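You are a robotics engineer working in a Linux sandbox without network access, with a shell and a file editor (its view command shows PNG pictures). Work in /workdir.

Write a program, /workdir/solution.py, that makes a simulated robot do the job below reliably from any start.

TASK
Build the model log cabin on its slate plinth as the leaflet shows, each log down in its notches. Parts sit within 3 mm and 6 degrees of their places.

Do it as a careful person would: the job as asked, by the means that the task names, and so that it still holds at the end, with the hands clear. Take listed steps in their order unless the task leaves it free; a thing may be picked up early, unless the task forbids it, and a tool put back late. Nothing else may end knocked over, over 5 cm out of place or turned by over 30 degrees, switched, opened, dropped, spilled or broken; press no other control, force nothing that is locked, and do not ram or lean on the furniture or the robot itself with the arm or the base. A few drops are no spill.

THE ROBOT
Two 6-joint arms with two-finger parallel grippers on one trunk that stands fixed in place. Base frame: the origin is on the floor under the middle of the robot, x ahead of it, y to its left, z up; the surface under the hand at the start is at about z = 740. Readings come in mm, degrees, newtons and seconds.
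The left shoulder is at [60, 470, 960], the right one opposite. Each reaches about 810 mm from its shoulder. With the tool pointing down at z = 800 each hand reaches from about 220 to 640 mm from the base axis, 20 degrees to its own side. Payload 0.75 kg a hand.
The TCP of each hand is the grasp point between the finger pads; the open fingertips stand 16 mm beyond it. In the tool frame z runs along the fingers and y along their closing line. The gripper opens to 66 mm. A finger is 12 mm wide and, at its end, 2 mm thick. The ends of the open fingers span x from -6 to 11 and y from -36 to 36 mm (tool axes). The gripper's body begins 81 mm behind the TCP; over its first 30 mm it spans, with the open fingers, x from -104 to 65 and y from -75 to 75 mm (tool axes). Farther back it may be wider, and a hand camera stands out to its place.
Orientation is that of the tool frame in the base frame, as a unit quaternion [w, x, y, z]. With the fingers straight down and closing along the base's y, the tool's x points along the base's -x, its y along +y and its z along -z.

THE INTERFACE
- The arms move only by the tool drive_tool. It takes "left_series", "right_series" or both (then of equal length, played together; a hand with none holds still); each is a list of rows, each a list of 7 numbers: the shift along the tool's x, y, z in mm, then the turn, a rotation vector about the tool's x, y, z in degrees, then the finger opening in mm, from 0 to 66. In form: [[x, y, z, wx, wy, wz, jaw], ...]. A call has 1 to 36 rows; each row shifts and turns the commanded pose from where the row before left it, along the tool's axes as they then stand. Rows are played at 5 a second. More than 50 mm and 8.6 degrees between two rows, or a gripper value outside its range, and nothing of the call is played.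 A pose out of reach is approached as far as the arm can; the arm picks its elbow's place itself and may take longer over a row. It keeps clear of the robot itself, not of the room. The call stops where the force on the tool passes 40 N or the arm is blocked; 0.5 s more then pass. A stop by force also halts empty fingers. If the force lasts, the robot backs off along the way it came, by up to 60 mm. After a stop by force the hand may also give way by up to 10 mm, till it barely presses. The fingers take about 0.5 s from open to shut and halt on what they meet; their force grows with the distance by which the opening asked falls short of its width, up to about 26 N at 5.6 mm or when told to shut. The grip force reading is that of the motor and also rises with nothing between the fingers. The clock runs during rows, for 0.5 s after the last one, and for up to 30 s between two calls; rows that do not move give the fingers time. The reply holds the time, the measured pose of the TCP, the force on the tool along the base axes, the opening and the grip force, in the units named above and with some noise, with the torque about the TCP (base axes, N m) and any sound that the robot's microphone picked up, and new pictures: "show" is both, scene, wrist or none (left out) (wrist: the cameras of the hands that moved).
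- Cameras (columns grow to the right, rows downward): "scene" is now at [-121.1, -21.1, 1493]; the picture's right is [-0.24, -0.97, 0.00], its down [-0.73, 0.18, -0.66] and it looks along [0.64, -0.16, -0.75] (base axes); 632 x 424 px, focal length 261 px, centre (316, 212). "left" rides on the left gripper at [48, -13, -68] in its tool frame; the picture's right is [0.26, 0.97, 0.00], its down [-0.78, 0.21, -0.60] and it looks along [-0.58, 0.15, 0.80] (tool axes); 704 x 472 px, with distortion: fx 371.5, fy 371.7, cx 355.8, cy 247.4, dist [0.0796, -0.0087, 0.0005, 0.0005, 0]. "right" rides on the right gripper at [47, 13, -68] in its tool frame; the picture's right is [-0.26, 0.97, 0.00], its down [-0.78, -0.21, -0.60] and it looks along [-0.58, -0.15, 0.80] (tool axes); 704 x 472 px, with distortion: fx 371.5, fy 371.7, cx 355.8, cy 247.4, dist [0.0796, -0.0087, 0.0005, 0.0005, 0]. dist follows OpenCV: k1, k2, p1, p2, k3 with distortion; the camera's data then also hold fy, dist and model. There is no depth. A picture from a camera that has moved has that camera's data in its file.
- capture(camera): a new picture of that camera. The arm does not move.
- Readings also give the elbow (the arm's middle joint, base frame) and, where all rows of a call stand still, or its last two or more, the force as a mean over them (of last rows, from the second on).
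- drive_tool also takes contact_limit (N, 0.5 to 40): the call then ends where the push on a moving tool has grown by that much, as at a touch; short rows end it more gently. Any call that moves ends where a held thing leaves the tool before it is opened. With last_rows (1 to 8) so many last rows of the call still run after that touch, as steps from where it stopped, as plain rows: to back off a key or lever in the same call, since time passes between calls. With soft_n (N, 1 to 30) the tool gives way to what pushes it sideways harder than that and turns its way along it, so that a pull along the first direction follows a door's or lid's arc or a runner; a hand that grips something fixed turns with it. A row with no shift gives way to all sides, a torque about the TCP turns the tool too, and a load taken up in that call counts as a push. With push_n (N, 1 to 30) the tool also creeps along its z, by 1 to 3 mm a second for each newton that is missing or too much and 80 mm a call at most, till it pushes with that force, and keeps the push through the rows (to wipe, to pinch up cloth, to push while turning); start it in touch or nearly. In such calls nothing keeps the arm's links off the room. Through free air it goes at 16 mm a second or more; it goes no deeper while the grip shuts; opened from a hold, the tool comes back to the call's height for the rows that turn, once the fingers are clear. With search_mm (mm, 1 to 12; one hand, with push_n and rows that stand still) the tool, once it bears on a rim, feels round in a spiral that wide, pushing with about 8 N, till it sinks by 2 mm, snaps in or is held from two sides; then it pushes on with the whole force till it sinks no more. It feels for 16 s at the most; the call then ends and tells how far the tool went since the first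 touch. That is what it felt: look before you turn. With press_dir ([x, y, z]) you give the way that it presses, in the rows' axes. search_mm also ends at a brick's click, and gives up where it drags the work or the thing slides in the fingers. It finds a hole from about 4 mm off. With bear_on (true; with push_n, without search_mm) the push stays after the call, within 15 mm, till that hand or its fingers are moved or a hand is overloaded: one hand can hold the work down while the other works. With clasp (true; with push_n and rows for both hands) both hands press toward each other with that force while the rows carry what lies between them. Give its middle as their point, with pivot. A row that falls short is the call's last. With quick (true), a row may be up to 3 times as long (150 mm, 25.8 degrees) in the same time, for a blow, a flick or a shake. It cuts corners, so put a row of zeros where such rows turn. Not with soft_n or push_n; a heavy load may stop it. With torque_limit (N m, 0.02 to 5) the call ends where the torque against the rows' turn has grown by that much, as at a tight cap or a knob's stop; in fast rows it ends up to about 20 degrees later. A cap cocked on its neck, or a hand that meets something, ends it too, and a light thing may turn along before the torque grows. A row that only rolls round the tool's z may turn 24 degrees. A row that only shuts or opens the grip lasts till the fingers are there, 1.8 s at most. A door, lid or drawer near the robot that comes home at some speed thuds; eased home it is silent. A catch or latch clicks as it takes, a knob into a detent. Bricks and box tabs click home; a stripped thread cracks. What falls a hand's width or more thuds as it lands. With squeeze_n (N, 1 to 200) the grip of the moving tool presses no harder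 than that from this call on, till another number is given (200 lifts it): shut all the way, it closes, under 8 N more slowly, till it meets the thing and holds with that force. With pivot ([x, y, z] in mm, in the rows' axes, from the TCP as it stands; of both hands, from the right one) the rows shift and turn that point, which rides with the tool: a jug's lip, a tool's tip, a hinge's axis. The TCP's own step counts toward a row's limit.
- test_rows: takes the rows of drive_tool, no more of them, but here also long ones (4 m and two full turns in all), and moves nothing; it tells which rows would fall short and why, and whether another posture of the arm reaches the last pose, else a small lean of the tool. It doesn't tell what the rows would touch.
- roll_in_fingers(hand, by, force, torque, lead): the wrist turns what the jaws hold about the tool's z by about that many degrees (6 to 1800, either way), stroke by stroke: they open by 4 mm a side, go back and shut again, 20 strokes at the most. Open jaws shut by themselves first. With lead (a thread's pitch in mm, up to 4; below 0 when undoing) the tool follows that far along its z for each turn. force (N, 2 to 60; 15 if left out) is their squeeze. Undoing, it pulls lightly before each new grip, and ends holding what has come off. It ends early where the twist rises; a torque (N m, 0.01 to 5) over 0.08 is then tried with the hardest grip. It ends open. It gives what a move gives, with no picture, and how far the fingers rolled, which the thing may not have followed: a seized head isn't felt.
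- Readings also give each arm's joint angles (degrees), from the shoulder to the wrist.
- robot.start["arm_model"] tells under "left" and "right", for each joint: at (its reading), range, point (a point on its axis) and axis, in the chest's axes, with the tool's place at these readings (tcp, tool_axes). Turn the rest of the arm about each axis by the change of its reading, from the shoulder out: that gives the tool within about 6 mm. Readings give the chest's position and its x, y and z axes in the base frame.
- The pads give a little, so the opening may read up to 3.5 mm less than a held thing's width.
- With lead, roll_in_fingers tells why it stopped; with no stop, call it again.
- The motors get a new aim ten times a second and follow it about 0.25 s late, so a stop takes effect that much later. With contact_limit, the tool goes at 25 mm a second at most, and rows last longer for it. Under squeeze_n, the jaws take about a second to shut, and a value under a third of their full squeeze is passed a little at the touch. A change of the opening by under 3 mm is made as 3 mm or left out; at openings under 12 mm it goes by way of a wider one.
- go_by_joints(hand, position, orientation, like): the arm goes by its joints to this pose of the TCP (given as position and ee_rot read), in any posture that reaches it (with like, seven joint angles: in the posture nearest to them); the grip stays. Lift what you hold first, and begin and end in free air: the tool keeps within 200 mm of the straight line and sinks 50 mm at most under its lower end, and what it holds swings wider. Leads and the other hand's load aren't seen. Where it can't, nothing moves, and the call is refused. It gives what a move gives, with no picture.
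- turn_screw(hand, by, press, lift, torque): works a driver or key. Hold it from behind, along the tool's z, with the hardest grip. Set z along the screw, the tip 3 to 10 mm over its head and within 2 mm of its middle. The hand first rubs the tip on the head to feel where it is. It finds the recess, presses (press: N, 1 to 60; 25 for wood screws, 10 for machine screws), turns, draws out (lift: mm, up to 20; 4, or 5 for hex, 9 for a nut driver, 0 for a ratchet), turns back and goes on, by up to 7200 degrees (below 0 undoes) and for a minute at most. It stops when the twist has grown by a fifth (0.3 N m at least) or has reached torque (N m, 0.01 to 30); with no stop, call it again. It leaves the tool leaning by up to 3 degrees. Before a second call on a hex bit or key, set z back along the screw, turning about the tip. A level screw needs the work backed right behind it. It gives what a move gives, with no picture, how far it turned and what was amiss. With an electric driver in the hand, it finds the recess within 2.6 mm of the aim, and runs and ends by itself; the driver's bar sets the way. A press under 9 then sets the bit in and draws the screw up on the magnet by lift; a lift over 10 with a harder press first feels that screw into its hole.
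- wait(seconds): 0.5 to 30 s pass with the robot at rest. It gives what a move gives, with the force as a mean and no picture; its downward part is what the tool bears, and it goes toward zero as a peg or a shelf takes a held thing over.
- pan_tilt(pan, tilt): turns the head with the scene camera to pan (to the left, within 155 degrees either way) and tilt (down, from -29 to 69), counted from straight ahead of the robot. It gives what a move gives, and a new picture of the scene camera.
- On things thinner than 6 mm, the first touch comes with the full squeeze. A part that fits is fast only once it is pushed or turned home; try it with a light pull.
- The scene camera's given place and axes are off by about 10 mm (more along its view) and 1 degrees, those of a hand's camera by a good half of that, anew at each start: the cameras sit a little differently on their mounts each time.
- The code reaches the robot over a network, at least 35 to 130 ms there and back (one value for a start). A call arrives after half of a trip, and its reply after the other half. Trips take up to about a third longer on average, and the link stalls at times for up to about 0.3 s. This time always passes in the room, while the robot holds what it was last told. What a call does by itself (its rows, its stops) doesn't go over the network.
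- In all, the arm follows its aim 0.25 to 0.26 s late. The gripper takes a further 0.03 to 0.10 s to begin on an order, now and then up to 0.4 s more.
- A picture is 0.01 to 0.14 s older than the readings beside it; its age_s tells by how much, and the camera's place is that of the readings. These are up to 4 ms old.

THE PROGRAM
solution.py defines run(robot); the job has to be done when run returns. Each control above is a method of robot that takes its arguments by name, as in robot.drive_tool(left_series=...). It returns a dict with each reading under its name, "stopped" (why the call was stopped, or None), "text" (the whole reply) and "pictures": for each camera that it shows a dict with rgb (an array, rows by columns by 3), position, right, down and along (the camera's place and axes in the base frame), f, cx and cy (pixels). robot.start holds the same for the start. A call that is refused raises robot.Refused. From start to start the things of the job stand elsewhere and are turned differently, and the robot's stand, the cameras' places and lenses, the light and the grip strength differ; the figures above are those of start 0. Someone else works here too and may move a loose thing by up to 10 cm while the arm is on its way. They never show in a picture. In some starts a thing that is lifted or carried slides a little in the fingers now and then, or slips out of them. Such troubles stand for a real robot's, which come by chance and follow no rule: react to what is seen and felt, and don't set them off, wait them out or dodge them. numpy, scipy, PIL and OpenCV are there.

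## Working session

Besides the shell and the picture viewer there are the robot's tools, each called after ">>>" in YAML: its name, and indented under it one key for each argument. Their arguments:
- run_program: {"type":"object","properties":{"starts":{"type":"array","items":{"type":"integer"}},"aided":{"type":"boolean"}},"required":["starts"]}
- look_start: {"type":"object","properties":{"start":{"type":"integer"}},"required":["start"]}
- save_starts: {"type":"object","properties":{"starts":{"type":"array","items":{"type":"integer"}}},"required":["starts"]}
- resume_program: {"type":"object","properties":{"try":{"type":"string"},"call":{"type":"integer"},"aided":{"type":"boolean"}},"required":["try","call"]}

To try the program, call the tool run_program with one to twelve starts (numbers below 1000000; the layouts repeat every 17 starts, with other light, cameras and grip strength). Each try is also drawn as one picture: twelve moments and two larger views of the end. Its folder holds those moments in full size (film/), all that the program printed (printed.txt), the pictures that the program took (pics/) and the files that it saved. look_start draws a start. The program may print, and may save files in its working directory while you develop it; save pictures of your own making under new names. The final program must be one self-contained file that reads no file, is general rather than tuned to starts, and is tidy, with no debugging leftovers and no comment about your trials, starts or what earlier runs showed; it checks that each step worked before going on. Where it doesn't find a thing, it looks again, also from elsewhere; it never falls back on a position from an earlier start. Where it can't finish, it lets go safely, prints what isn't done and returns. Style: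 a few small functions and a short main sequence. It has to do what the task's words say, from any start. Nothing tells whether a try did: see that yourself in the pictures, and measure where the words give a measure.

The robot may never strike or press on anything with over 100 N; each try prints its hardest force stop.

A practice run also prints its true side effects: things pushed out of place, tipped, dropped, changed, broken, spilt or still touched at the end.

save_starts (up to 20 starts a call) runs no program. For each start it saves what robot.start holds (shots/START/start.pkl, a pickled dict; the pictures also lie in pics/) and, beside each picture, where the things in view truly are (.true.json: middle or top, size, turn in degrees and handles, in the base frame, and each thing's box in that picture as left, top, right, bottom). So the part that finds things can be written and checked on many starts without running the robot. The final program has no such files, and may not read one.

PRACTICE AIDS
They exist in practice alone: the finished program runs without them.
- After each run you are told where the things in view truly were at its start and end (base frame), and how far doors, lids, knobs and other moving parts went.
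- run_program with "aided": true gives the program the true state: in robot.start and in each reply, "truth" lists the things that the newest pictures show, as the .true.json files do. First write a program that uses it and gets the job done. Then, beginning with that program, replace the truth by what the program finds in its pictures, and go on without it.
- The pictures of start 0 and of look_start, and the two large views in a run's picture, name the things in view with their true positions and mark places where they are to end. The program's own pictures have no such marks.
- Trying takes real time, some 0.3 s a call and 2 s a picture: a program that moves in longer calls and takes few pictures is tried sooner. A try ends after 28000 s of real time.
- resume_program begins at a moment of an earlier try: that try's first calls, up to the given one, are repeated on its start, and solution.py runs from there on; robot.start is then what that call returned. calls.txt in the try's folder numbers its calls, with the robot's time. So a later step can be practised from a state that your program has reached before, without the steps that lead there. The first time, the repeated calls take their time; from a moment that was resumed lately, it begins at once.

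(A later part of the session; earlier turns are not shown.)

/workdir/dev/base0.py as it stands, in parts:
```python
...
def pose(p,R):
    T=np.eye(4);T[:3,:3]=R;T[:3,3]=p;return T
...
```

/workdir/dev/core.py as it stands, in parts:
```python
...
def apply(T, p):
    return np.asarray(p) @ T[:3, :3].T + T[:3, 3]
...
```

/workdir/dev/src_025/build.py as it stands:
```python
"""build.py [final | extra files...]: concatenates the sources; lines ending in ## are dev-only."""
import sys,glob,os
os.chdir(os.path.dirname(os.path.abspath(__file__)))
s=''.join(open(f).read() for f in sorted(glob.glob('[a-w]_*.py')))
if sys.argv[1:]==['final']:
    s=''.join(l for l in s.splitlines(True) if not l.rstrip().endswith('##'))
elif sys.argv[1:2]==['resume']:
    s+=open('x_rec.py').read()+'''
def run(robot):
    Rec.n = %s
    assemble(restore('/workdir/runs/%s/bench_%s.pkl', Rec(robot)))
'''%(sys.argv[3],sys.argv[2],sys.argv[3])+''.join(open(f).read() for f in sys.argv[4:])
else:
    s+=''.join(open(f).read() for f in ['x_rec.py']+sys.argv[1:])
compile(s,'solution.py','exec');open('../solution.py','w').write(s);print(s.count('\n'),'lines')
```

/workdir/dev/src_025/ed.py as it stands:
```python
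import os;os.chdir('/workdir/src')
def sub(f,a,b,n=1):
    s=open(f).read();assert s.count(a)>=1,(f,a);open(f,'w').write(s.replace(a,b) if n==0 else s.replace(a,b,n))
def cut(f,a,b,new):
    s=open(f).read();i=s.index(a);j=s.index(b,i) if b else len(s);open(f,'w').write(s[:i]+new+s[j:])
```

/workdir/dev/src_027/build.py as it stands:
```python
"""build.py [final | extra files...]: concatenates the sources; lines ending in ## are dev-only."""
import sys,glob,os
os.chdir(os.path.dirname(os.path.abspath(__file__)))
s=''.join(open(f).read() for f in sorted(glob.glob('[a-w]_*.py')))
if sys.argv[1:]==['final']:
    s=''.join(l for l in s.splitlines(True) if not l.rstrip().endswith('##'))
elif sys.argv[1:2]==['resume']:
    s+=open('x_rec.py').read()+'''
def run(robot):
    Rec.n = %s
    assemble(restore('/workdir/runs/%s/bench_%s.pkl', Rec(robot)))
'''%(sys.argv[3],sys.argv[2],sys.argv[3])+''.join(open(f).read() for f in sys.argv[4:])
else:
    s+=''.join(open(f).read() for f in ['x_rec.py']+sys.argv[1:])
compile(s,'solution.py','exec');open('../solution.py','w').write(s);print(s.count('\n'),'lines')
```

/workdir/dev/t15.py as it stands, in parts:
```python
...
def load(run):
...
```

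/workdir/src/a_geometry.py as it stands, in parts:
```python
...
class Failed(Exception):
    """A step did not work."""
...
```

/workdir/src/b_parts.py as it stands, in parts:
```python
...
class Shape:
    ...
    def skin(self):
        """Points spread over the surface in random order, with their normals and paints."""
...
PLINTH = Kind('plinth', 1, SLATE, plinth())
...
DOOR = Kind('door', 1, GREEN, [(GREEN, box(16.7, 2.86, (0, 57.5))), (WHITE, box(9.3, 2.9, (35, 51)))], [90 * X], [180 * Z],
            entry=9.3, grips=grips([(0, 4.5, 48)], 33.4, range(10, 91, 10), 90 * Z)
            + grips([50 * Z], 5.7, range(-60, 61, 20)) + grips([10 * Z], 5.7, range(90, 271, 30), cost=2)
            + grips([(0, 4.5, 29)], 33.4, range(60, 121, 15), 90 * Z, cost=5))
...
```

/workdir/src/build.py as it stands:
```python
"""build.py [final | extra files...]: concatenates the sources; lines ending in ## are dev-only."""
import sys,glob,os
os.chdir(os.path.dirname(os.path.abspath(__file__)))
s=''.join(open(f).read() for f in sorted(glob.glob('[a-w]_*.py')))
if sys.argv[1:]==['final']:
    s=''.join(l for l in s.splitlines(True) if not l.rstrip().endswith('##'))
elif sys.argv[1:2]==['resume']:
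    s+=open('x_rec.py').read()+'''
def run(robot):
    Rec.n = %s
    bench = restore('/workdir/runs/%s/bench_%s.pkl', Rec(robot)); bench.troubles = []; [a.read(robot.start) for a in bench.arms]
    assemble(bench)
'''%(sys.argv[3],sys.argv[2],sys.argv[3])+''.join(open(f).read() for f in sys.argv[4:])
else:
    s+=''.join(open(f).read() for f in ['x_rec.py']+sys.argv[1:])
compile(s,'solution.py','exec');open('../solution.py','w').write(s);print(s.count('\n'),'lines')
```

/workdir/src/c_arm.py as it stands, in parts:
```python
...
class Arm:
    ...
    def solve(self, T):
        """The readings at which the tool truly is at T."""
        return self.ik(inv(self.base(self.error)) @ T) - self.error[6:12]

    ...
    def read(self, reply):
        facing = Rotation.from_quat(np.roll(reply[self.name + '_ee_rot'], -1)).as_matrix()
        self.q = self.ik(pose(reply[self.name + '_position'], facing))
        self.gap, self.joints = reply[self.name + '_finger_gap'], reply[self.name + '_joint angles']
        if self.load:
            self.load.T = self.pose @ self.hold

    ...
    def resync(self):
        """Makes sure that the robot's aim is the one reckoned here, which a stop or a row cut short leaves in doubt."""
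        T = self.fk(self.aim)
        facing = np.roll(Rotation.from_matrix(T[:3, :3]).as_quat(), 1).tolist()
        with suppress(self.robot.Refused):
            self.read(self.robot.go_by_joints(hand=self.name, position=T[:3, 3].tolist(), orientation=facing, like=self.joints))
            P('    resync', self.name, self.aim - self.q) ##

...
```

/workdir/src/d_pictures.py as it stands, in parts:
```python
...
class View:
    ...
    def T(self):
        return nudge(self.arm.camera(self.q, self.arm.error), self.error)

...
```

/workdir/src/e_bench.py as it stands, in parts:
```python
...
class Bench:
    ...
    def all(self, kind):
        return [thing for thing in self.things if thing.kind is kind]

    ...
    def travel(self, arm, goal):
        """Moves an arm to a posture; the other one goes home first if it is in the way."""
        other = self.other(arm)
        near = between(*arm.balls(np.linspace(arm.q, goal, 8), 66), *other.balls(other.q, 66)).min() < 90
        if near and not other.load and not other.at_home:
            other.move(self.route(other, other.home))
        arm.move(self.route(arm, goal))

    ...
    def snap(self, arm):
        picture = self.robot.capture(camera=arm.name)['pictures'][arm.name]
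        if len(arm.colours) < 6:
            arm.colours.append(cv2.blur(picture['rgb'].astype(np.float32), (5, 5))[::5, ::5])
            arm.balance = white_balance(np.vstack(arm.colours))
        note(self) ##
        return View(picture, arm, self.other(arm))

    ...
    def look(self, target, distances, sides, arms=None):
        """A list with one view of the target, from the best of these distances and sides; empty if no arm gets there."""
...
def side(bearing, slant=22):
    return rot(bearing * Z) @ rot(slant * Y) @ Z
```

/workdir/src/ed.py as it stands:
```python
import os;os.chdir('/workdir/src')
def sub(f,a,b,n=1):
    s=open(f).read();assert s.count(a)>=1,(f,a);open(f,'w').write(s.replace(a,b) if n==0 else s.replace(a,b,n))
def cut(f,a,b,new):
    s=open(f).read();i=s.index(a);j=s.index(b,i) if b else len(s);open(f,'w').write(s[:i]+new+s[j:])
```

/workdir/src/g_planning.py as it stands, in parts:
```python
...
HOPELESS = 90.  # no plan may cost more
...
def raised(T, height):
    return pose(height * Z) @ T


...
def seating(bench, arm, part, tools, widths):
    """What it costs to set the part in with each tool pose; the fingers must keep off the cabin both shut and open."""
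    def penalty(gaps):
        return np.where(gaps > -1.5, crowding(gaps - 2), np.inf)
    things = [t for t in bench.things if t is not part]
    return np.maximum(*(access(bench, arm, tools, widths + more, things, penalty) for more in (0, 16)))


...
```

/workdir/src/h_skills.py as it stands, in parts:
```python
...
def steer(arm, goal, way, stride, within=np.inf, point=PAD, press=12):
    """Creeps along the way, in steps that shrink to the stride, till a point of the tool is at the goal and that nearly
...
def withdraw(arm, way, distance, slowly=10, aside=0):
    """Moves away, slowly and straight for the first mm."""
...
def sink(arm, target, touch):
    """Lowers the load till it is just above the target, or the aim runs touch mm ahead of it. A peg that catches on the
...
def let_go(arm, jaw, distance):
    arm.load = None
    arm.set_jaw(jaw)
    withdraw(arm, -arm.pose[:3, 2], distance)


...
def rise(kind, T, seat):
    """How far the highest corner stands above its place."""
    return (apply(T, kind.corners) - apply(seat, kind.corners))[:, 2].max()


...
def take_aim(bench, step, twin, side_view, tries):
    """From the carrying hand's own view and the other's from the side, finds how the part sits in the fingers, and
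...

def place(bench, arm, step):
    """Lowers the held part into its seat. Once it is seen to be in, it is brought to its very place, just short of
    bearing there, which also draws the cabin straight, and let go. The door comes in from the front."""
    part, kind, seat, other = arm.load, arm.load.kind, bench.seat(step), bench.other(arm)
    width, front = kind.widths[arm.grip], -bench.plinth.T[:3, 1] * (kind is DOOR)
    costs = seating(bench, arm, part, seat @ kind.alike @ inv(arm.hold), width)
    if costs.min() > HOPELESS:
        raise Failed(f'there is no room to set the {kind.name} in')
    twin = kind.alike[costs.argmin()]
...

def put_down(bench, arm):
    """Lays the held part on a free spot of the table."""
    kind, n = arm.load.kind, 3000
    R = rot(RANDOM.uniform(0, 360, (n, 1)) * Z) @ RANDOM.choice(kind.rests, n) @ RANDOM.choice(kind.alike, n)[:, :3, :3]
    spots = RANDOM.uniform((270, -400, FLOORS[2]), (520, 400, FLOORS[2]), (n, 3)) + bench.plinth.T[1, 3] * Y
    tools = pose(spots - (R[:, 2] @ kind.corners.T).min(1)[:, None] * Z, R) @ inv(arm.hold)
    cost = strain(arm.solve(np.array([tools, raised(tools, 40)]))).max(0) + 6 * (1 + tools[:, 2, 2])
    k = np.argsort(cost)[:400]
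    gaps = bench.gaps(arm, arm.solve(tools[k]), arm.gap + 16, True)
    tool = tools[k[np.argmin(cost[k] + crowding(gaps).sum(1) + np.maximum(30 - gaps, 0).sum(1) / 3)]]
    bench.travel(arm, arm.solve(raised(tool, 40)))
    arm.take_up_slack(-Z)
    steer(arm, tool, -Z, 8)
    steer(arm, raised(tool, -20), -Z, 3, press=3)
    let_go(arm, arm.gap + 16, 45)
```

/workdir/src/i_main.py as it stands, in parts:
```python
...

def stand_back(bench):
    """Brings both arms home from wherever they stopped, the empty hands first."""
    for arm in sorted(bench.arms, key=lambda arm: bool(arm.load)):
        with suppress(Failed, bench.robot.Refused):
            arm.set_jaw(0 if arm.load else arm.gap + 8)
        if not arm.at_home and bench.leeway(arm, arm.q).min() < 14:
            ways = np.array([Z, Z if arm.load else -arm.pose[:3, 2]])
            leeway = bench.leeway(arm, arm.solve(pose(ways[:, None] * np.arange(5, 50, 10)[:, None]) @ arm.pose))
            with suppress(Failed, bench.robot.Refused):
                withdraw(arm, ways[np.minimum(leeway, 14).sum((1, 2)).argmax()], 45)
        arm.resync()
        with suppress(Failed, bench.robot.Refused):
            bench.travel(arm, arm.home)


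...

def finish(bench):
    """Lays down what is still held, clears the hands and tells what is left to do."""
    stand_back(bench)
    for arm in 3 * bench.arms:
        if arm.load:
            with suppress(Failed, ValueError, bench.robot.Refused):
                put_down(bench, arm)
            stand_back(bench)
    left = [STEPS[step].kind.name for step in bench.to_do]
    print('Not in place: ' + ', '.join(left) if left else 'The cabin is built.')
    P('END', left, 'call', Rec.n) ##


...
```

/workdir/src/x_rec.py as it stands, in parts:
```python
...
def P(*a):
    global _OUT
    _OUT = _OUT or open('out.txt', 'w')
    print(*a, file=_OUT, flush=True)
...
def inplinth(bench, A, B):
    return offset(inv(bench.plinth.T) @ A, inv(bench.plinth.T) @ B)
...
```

```bash
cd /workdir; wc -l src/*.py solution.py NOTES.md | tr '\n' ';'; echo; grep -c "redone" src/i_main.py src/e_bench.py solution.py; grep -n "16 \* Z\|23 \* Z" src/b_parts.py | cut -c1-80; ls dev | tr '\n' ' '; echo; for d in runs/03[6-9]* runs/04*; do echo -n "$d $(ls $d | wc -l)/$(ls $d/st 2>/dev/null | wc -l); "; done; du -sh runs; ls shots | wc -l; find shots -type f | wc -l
```

```text
    59 src/a_geometry.py;   216 src/b_parts.py;    16 src/build.py;   196 src/c_arm.py;   317 src/d_pictures.py;   153 src/e_bench.py;     5 src/ed.py;   239 src/f_finding.py;   104 src/g_planning.py;   227 src/h_skills.py;   155 src/i_main.py;    64 src/x_arm0.py;    34 src/x_exp4.py;    17 src/x_exp5.py;     9 src/x_exp6.py;    21 src/x_exp7.py;    33 src/x_exp8.py;     5 src/x_exp9.py;     9 src/x_fix16.py;     8 src/x_low.py;    10 src/x_near.py;    48 src/x_rec.py;     6 src/x_survey.py;  1714 solution.py;    52 NOTES.md;  3717 total;
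src/i_main.py:3
src/e_bench.py:2
solution.py:6
177:             grips=grips([16 * Z], 19.3, range(-30, 31, 15)) + grips([14.5 *
186:               grips=grips([44 * Z], 26, range(-90, 91, 15)) + grips([12 * Z
X_left.pkl X_right.pkl ba.py ba0.pkl ba1.pkl base0.py c13.pkl core.py dv.py exp2.py exp3.py fake.py ikfit.py js.py jt.py lag_left.npy lag_right.npy m0.png m1.png m2.png mem.log mon.sh off.py score.py shapes0.py shapes1.py src_025 src_027 src_032 src_033 src_035 src_038 src_039 src_041 surv.py sv.py svs t1.py t10.py t11.py t12.py t13.py t14.py t15.py t16.py t17.py t18.py t19.py t2.py t20.py t21.py t22.py t23.py t24.py t25.py t26.py t27.py t28.py t29.py t3.py t30.py t31.py t32.py t33.py t34.py t35.py t36.py t37.py t38.py t39.py t4.py t40.py t41.py t42.py t43.py t44.py t45.py t46.py t47.py t48.py t49.py t5.py t50.py t51.py t52.py t53.py t54.py t55.py t56.py t57.py t58.py t59.py t6.py t60.py t61.py t7.py t8.py t9.py tr.py v.png v1.png vw.py 
runs/036_start78 1/0; runs/036_start79 1/0; runs/036_start80 1/0; runs/036_start81 1/0; runs/036_start82 1/0; runs/036_start83 1/0; runs/036_start84 1/0; runs/036_start85 1/0; runs/036_start86 1/0; runs/037_start80 1/0; runs/037_start87 1/0; runs/037_start88 1/0; runs/037_start89 1/0; runs/037_start90 1/0; runs/037_start92 1/0; runs/037_start93 1/0; runs/037_start94 1/0; runs/037_start97 1/0; runs/038_start160 1/0; runs/038_start161 1/0; runs/038_start162 1/0; runs/038_start163 1/0; runs/038_start164 1/0; runs/038_start166 1/0; runs/038_start167 1/0; runs/038_start168 1/0; runs/038_start176 1/0; runs/039_start166 1/0; runs/040_start169 1/0; runs/040_start170 1/0; runs/040_start171 1/0; runs/040_start172 1/0; runs/040_start173 1/0; runs/040_start174 1/0; runs/040_start175 1/0; runs/040_start182 1/0; runs/040_start183 1/0; runs/041_start177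 1/0; runs/041_start178 1/0; runs/041_start179 1/0; runs/041_start180 1/0; runs/041_start181 1/0; runs/041_start184 1/0; runs/041_start185 1/0; runs/041_start186 1/0; runs/041_start187 1/0; 3.2G	runs
77
770
```

```bash
cd /workdir
rm -rf dev/src_041; cp -r src dev/src_041; rm -rf runs/00* runs/01* runs/02* dev/svs; du -sh runs dev shots; cd src; python build.py final; cd ..; cp solution.py dev/final_041.py; cat > dev/lint.py <<'E'
import ast,collections,re
s=open('/workdir/solution.py').read();t=ast.parse(s)
names=collections.Counter(re.findall(r'[A-Za-z_]\w*',re.sub(r'""".*?"""|#.*?\n','',s,flags=re.S)))
for n in ast.walk(t):
    if isinstance(n,(ast.FunctionDef,ast.ClassDef)) and names[n.name]<2 and n.name not in('run',): print('unused def',n.name)
    if isinstance(n,ast.alias) and names[n.asname or n.name]<2: print('unused import',n.name)
    if isinstance(n,ast.FunctionDef):
        st={x.id for x in ast.walk(n) if isinstance(x,ast.Name) and isinstance(x.ctx,ast.Store)}|{a.arg for a in n.args.args}
        ld={x.id for x in ast.walk(n) if isinstance(x,ast.Name) and isinstance(x.ctx,ast.Load)}
        if st-ld-{'_','self'}: print('unused local',n.name,st-ld-{'_','self'})
        if n.end_lineno-n.lineno>22: print('long',n.name,n.end_lineno-n.lineno+1)
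for n in t.body:
    if isinstance(n,ast.Assign):
        for x in ast.walk(n):
            if isinstance(x,ast.Name) and isinstance(x.ctx,ast.Store) and names[x.id]<2: print('unused const',x.id)
import builtins
defined={x.id for x in ast.walk(t) if isinstance(x,ast.Name) and isinstance(x.ctx,ast.Store)}|{x.name for x in ast.walk(t) if isinstance(x,(ast.FunctionDef,ast.ClassDef,ast.ExceptHandler))}|{x.arg for x in ast.walk(t) if isinstance(x,ast.arg)}|{x.asname or x.name for x in ast.walk(t) if isinstance(x,ast.alias)}
print('undefined',{x.id for x in ast.walk(t) if isinstance(x,ast.Name)}-defined-set(dir(builtins)))
L=s.splitlines();print('lines',len(L),'over 120:',sum(len(l)>120 for l in L),'max',max(map(len,L)))
print([l.strip()[:80] for l in L if re.search(r'open\(|pickle|truth|Rec\b|\bP\(|print\(',l)])
E
python dev/lint.py; sed -n 1,12p src/c_arm.py
```

```text
172M	runs
16M	dev
310M	shots
1634 lines
long place 29
undefined set()
lines 1634 over 120: 49 max 135
["print(f'Trouble: {trouble}')", "print('Not in place: ' + ', '.join(left) if left else 'The cabin is built.')"]


# ---------------------------------------------------------------- the arms

LOWEST, HIGHEST = np.array([-170, -60, 18, -165, 12, -168]), np.array([170, 76, 160, 165, 120, 168])
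SAG = np.array([0, 1.1, .2, 0, 0, 0])  # how far a joint hangs behind its aim
SLACK = np.array([.6, 1.3, .7, .3, .3, .3])  # how far a joint's aim must turn back before the joint follows
BODY = np.array([(x, y, -99, 23) for x in (-20, 20) for y in range(-58, 59, 29)]
                + [(50, -8, -76, 24), (50, 8, -76, 24), (-50, 0, -112, 35), (-78, 0, -108, 35), (-70, 0, -140, 35),
                   (0, 0, -135, 48), (0, 0, -170, 48), (0, 0, -205, 45)])
```

```bash
cd /workdir/src; cat > /tmp/e4.py <<'E'
import sys; sys.path.insert(0,'/workdir/src')
from ed import *
cut('h_skills.py','def place(','def put_down','''def hover(bench, arm, seat, front):
    """Brings the held part over its seat; returns which of its alike ways round it is to go in."""
    kind = arm.load.kind
    costs = seating(bench, arm, arm.load, seat @ kind.alike @ inv(arm.hold), kind.widths[arm.grip])
    if costs.min() > HOPELESS:
        raise Failed(f'there is no room to set the {kind.name} in')
    twin = kind.alike[costs.argmin()]
    arm.resync()
    bench.travel(arm, arm.solve(pose(10 * front) @ raised(seat @ twin, kind.entry + 36) @ inv(arm.hold)))
    return twin


def place(bench, arm, step):
    """Lowers the held part into its seat. Once it is seen to be in, it is brought to its very place, just short of
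    bearing there, which also draws the cabin straight, and let go. The door comes in from the front."""
    part, kind, other = arm.load, arm.load.kind, bench.other(arm)
    front = -bench.plinth.T[:3, 1] * (kind is DOOR)
    twin = hover(bench, arm, bench.seat(step), front)
    sights = np.vstack([apply(t.T, t.kind.skin[0][:40]) for t in (part, bench.plinth)])
    sides = [s * arm.pose[:3, 1] + .4 * Z + .6 * front for s in (1, -1)]
    for side_view in bench.look(sights, (230, 270, 320, 380), sides, [other]):
        P('  watch', other.q, arm.pose[:3, :3].T @ (side_view.T[:3, 3] - part.middle)) ##
        for touch in (2.3, 3.5, 4.7):
            seat, _ = take_aim(bench, step, twin, side_view, 20)
            try:
                sink(arm, seat, touch)
                seat, very_place = take_aim(bench, step, twin, bench.snap(other), 1)
                if rise(kind, part.T, seat) < 3 + kind.entry / 7:
                    steer(arm, raised(very_place, .8) @ inv(arm.hold), -Z, 1, .4, press=2)
                    P('  STRAIGHTENED', inplinth(bench, part.T, very_place)) ##
                    let_go(arm, kind.widths[arm.grip] + 16, 45 + kind.entry)
                    part.T = part.T @ inv(twin)
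                    return
            finally:
                if arm.load:
                    withdraw(arm, Z, 36, kind.entry + 2, 10 * front)
            side_view = bench.snap(other)
    raise Failed(f'the {kind.name} does not go in')


''')
sub('i_main.py','''def finish(bench):''','''def stand_aside(bench):
    """Takes each hand well away from the plinth, to its own side."""
    for arm, plinth in itertools.product(bench.arms, bench.all(PLINTH)):
        out = np.sign(arm.shoulder[1]) * Y
        distance = 300 - (arm.pose[:3, 3] - plinth.middle) @ out
        if distance > 0:
            with suppress(Failed, bench.robot.Refused):
                bench.travel(arm, arm.solve(pose(distance * out) @ arm.pose))


def finish(bench):''')
sub('i_main.py','''            stand_back(bench)
    left =''','''            stand_back(bench)
    stand_aside(bench)
    left =''')
E
python /tmp/e4.py; python build.py final; cd ..; python dev/lint.py; awk 'length>124{print FILENAME":"FNR": "$0}' src/[a-i]_*.py | grep -v '##$' | cut -c1-175; cat dev/t47.py | head -30
```

```text
1652 lines
long place 24
undefined set()
lines 1652 over 120: 49 max 135
["print(f'Trouble: {trouble}')", "print('Not in place: ' + ', '.join(left) if left else 'The cabin is built.')"]
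src/b_parts.py:130:              for grip in grips([rot(roll * X) @ (x, 0, abs(lean) / 10)], 19.7, [lean], roll * X, 3 * (x != 0) + (lean / 25) ** 2)]
src/b_parts.py:149:     return [(paint, lathe(4.15, z)) for paint, *z in bands] + [(GOLD, lathe(4.9 * np.cos(ball), 126.9 + 4.9 * np.sin(ball)))]
src/b_parts.py:202:     """The parts in the leaflet's order, each with its pose in the plinth's frame and the steps that it rests on and hides."""
src/c_arm.py:63:         lean = np.arctan2(norm(w[..., :2], axis=-1), w[..., 2]) - np.arctan2(fore * np.sin(bend), upper + fore * np.cos(bend))
src/c_arm.py:162:             self.read(self.robot.go_by_joints(hand=self.name, position=T[:3, 3].tolist(), orientation=facing, like=self.joints))
src/d_pictures.py:41:     level += (rgb > ceiling) * np.minimum(level.max(-1, keepdims=True) - level, np.maximum(np.log(np.max(ceiling) / ceiling), .2))
src/e_bench.py:7:                      *((MASK, lathe(r, (835, z)) + (60, y, 0)) for y in (470, -470) for r, z in ((104, 846), (66, 915)))]), np.eye(4))]
src/e_bench.py:117:         screens = [t for t in (*self.built.values(), Thing(ROOM[1].kind, pose(12 * Z))) if t.distance([point], -np.inf)[0] > 0]
src/f_finding.py:29:     spreads = [(FREE if propped else LEVEL) * [kind.size / 20, kind.size / 30, 4, 5, 5, 6] * s for s in (2, 1.5, 1, .6, .4, .25)]
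src/f_finding.py:130:             new = explain(canvas.eye, rays[int(len(rays) * RANDOM.uniform(.3, .7))], witnesses, family, things + found, propped)
src/f_finding.py:145:     guesses += [Thing(g.kind, pose(g.middle, rot(180 * Z)) @ pose(-g.middle) @ g.T) for g in guesses if g.kind in (PLINTH, ROOF)]
src/f_finding.py:167:     return [view for bearing in (180, 270, 0, 90) for view in bench.look(place + 50 * side(bearing, 90), 380, side(bearing), arms)]
src/g_planning.py:56:         onward = {bench.other(arm): (passing(kind) + np.minimum(direct[arm], onward[arm])).min((1, 2)) for arm in bench.arms}
src/g_planning.py:97:         cost = costs[twin, grip] + ease[k] + strain(p).max(0) + np.abs(p[0] - taker.q).max(1) / 100 + np.ptp(p, axis=0).max(1) / 30
src/h_skills.py:93:     unknowns = {part: doubt([5, .3, 3, 1, 4, .6], tool[:3, :3])} | {view: doubt([2.5] * 3 + [.5] * 3 + [.2]) for view in unsure}
src/h_skills.py:115:         if share < GLIMPSED or part.kind in LOGS and try_lengths(part, views, bench.things, [part.kind], range(-30, 31, 15)):
src/i_main.py:65:     strays = sorted((t for t in bench.loose if norm((t.middle - bench.plinth.T[:3, 3])[:2]) < 90), key=lambda t: t.middle[2])
"""offline smoke test with a kinematic robot"""
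import sys,re;sys.path.insert(0,'/workdir/dev')
from off import *
os.chdir('/tmp')
class Kin:
    Refused=KeyError
    def __init__(s,b): s.b=b;b.robot=s;s.T={a.name:a.fk(a.aim) for a in b.arms};s.g={a.name:a.gap for a in b.arms};[setattr(a,'robot',s) for a in b.arms]
    def r(s):
        r=dict(stopped=None)
        for a in s.b.arms:
            T=a.fk(a.ik(s.T[a.name])+SAG);h=a.name;r|={h+'_position':T[:3,3],h+'_ee_rot':np.roll(Rotation.from_matrix(T[:3,:3]).as_quat(),1),h+'_finger_gap':max(s.g[h],19 if s.g[h]==0 else 0),h+'_wrist_force':0,h+'_joint angles':[0]*7}
        Rec.last=r;return r
    def drive_tool(s,**k):
        for h in s.T:
            for row in k.get(h+'_series',[]): s.T[h]=s.T[h]@pose(row[:3],rot(row[3:6]));s.g[h]=row[6]
        return s.r()
    def go_by_joints(s,**k): return s.r()
    def test_rows(s,**k): return {}
if __name__=='__main__':
    run='025_start26';N=shots(run);n=max(k for k in N if k<912);b,v=view_at(run,n);Kin(b);S.P=lambda *a:a[0][:4]!='    ' and print(*a)
    g=next(a for a in b.arms if a.load)
    for _ in range(3): plan_pass(b,g,np.minimum(*[x[b.other(g)] for x in prospects(b,g.load,b.seat(len(b.built)))]))
    stand_back(b);print([a.at_home for a in b.arms])
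    b.room=[*ROOM,UNSEEN,Thing(SITE,b.plinth.T)];note(b);b.room=ROOM
    b,v=view_at('025_start21',507);Kin(b);a=v.arm;print(b.leeway(a,a.q).min());S.P=print;steer(a,raised(a.pose,.8)@pose(X),-Z,1,.4,a.hold[:3,3],2);a.load=None;stand_back(b);print([a.at_home for a in b.arms])
```

```bash
cd /workdir; ls; ls src dev | head -150; wc -l solution.py
```

```text
dev
pics
runs
shots
solution.py
src
start0
dev:
X_left.pkl
X_right.pkl
ba.py
ba0.pkl
ba1.pkl
base0.py
c13.pkl
core.py
dv.py
exp2.py
exp3.py
fake.py
final_041.py
ikfit.py
js.py
jt.py
lag_left.npy
lag_right.npy
lint.py
m0.png
m1.png
m2.png
mem.log
mon.sh
off.py
score.py
shapes0.py
shapes1.py
src_025
src_027
src_032
src_033
src_035
src_038
src_039
src_041
surv.py
sv.py
t1.py
t10.py
t11.py
t12.py
t13.py
t14.py
t15.py
t16.py
t17.py
t18.py
t19.py
t2.py
t20.py
t21.py
t22.py
t23.py
t24.py
t25.py
t26.py
t27.py
t28.py
t29.py
t3.py
t30.py
t31.py
t32.py
t33.py
t34.py
t35.py
t36.py
t37.py
t38.py
t39.py
t4.py
t40.py
t41.py
t42.py
t43.py
t44.py
t45.py
t46.py
t47.py
t48.py
t49.py
t5.py
t50.py
t51.py
t52.py
t53.py
t54.py
t55.py
t56.py
t57.py
t58.py
t59.py
t6.py
t60.py
t61.py
t7.py
t8.py
t9.py
tr.py
v.png
v1.png
vw.py

src:
a_geometry.py
b_parts.py
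build.py
c_arm.py
d_pictures.py
e_bench.py
ed.py
f_finding.py
g_planning.py
h_skills.py
i_main.py
x_arm0.py
x_exp4.py
x_exp5.py
x_exp6.py
x_exp7.py
x_exp8.py
x_exp9.py
x_fix16.py
x_low.py
x_near.py
x_rec.py
x_survey.py
1652 solution.py
```

```bash
cd /workdir; cat src/i_main.py
```

```text
# ---------------------------------------------------------------- the job

NEAT, TOLERANCE = 2.4, 2.9  # how far a part may be from its place at the first go, and when it has been redone


def get_ready(bench):
    """Brings both arms home and finds how their cameras sit and tint."""
    for arm in bench.arms[::-1]:
        arm.jaw = 30.
        arm.move([arm.home])
        arm.resync()
        fit_mount(bench.snap(arm))


def inspect(bench, step):
    """Looks at a built part, and at its fellow in the course, from three sides, and strikes off what is out of place.
    Returns the steps that it has looked at."""
    steps = [s for s in bench.built if STEPS[s].kind is STEPS[step].kind and STEPS[s].bearers == STEPS[step].bearers]
    middle, size = np.mean([bench.built[s].middle for s in steps], 0), STEPS[step].kind.size
    views = [view for bearing in ((-150, -90, -30) if STEPS[step].kind is DOOR else (-150, -30, 90))
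             for view in bench.look(middle, 130 + .6 * size, bench.plinth.T[:3, :3] @ side(bearing, 35))]
    unknowns = ({part: doubt([.7, .7, .2, .15, .15, .5]) for part in bench.built.values()}
                | {bench.built[s]: doubt(3 * FREE) for s in steps} | {bench.plinth: doubt([.3, .3, .3, .12, .12, .1])}
                | {view: doubt([1, 1, 1, .3, .3, .3, .2]) for view in views})
    shares = fit(views, bench.things, unknowns, [(6, 4), (3, 2), (1.2,)], bench.cabin)
    if shares[bench.plinth] < SEEN:
        raise Failed('the plinth is not where it was')
    for s in steps:
        part, ideal, limit = bench.built[s], Thing(STEPS[s].kind, bench.seat(s)), TOLERANCE if s in bench.redone else NEAT
        P('INSPECT', s, part.kind.name, '%.2f %.2f' % (shares[part], shares[bench.plinth]), offset(inv(bench.plinth.T) @ part.T, STEPS[s].seat), 'off %.1f rise %.1f' % (norm(part.middle - ideal.middle), rise(part.kind, part.T, ideal.T)), 'call', Rec.n) ##
        if shares[part] < SEEN - .15 or norm(part.middle - ideal.middle) > limit or rise(part.kind, part.T, ideal.T) > 2.8:
            bench.strike_off(s)
            bench.redone.add(s)
    P('  ALL', ' '.join('%.1f' % norm(t.middle - Thing(t.kind, bench.seat(s)).middle) for s, t in sorted(bench.built.items())), 'tilt', np.degrees(bench.plinth.T[:2, 2]), 'z %.1f' % bench.plinth.T[2, 3]) ##
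    return set(steps)


def build(bench, step):
    """Fetches the step's part, unless a hand holds it already, and sets it in its place. It goes through the other
    hand where that gives a better grip, or where this grip has failed."""
    kind, seat = STEPS[step].kind, bench.seat(step)
    P('STEP', step, kind.name, 'call', Rec.n, 'time', Rec.time, 'cpu %.0f' % time.process_time(), time.strftime('%X')) ##
    holder = next((arm for arm in bench.arms if arm.load), None)
    arm, distrust = (holder, 7 * bench.setbacks) if holder else (fetch(bench, kind, seat), 0)
    part = arm.load
    direct, onward = prospects(bench, part, seat)
    for _ in range(3):
        cost = seating(bench, arm, part, seat @ kind.alike @ inv(arm.hold), kind.widths[arm.grip]).min()
        P('  seating %.1f direct %.1f onward %.1f' % (cost, direct[arm][arm.grip], onward[arm][arm.grip])) ##
        if cost + distrust <= onward[arm][arm.grip]:
            break
        taker = bench.other(arm)
        arm, distrust = hand_over(bench, arm, np.minimum(direct[taker], onward[taker])), 0
    place(bench, arm, step)
    bench.built[step] = part
    if inspect(bench, step) - set(bench.built):
        raise Failed(f'a {kind.name} is out of place')
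    bench.go_home()


def clear_site(bench, spared):
    """Takes away what has strayed onto the cabin, but for a last part of a spared kind; returns what is left."""
    strays = sorted((t for t in bench.loose if norm((t.middle - bench.plinth.T[:3, 3])[:2]) < 90), key=lambda t: t.middle[2])
    while len(strays) > 1 or strays and strays[0].kind not in spared:
        part = strays.pop()
        put_down(bench, pick(bench, [part], raised(part.T, TABLE + 160 - part.middle[2])))
    return strays


def fetch(bench, kind, seat):
    """Picks up a part of this kind for the seat; returns the arm that holds it."""
    parts = clear_site(bench, [kind]) or [t for t in bench.loose if t.kind is kind]
    if not parts:
        raise Failed(f'no {kind.name} is to be seen')
    return pick(bench, parts, seat)


def stand_back(bench):
    """Brings both arms home from wherever they stopped, the empty hands first."""
    for arm in sorted(bench.arms, key=lambda arm: bool(arm.load)):
        with suppress(Failed, bench.robot.Refused):
            arm.set_jaw(0 if arm.load else arm.gap + 8)
        if not arm.at_home and bench.leeway(arm, arm.q).min() < 14:
            ways = np.array([Z, Z if arm.load else -arm.pose[:3, 2]])
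            leeway = bench.leeway(arm, arm.solve(pose(ways[:, None] * np.arange(5, 50, 10)[:, None]) @ arm.pose))
            with suppress(Failed, bench.robot.Refused):
                withdraw(arm, ways[np.minimum(leeway, 14).sum((1, 2)).argmax()], 45)
        arm.resync()
        with suppress(Failed, bench.robot.Refused):
            bench.travel(arm, arm.home)


def review(bench):
    """Inspects every part that nothing hides, and works its way down through those that are struck off."""
    count, done = len(bench.built), set()
    while steps := set(bench.built).difference(done, *(STEPS[s].hides for s in bench.built)):
        clear_site(bench, set(PARTS) - {ROOF})
        done |= inspect(bench, max(steps))
    if len(bench.built) < count:
        raise Failed('a part has come out of place')


def recover(bench):
    """Gets back to a known state. The next part, if it is still held, stays in the hand for two more tries."""
    loaded = [arm for arm in bench.arms if arm.load]
    if not (len(loaded) == 1 and loaded[0].load.kind is STEPS[bench.to_do[0]].kind and bench.setbacks % 3):
        for arm in loaded:
            put_down(bench, arm)
        survey(bench, check_plinth(bench))
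        review(bench)


def assemble(bench):
    """Builds step by step, and starts afresh from what there is after each trouble."""
    while len(bench.troubles) < 20 and bench.setbacks < (3 if missing(bench.things, PARTS) > 0 else 7):
        try:
            if bench.troubles:
                stand_back(bench)
            if not bench.things:
                get_ready(bench)
                survey(bench, take_bearings(bench))
            elif bench.troubles:
                recover(bench)
            while bench.to_do:
                checkpoint(bench) ##
                build(bench, bench.to_do[0])
            review(bench)
            return
        except (Failed, ValueError, bench.robot.Refused) as trouble:
            P('TROUBLE', trouble, 'call', Rec.n, '' if isinstance(trouble, Failed) else traceback.format_exc()) ##
            print(f'Trouble: {trouble}')
            bench.troubles.append(len(bench.built))
            if len(bench.troubles) >= TROUBLES or bench.setbacks >= 4: return ##


def stand_aside(bench):
    """Takes each hand well away from the plinth, to its own side."""
    for arm, plinth in itertools.product(bench.arms, bench.all(PLINTH)):
        out = np.sign(arm.shoulder[1]) * Y
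        distance = 300 - (arm.pose[:3, 3] - plinth.middle) @ out
        if distance > 0:
            with suppress(Failed, bench.robot.Refused):
                bench.travel(arm, arm.solve(pose(distance * out) @ arm.pose))


def finish(bench):
    """Lays down what is still held, clears the hands and tells what is left to do."""
    stand_back(bench)
    for arm in 3 * bench.arms:
        if arm.load:
            with suppress(Failed, ValueError, bench.robot.Refused):
                put_down(bench, arm)
            stand_back(bench)
    stand_aside(bench)
    left = [STEPS[step].kind.name for step in bench.to_do]
    print('Not in place: ' + ', '.join(left) if left else 'The cabin is built.')
    P('END', left, 'call', Rec.n) ##


def run(robot):
    robot = Rec(robot) ##
    bench = Bench(robot)
    assemble(bench)
    finish(bench)
```

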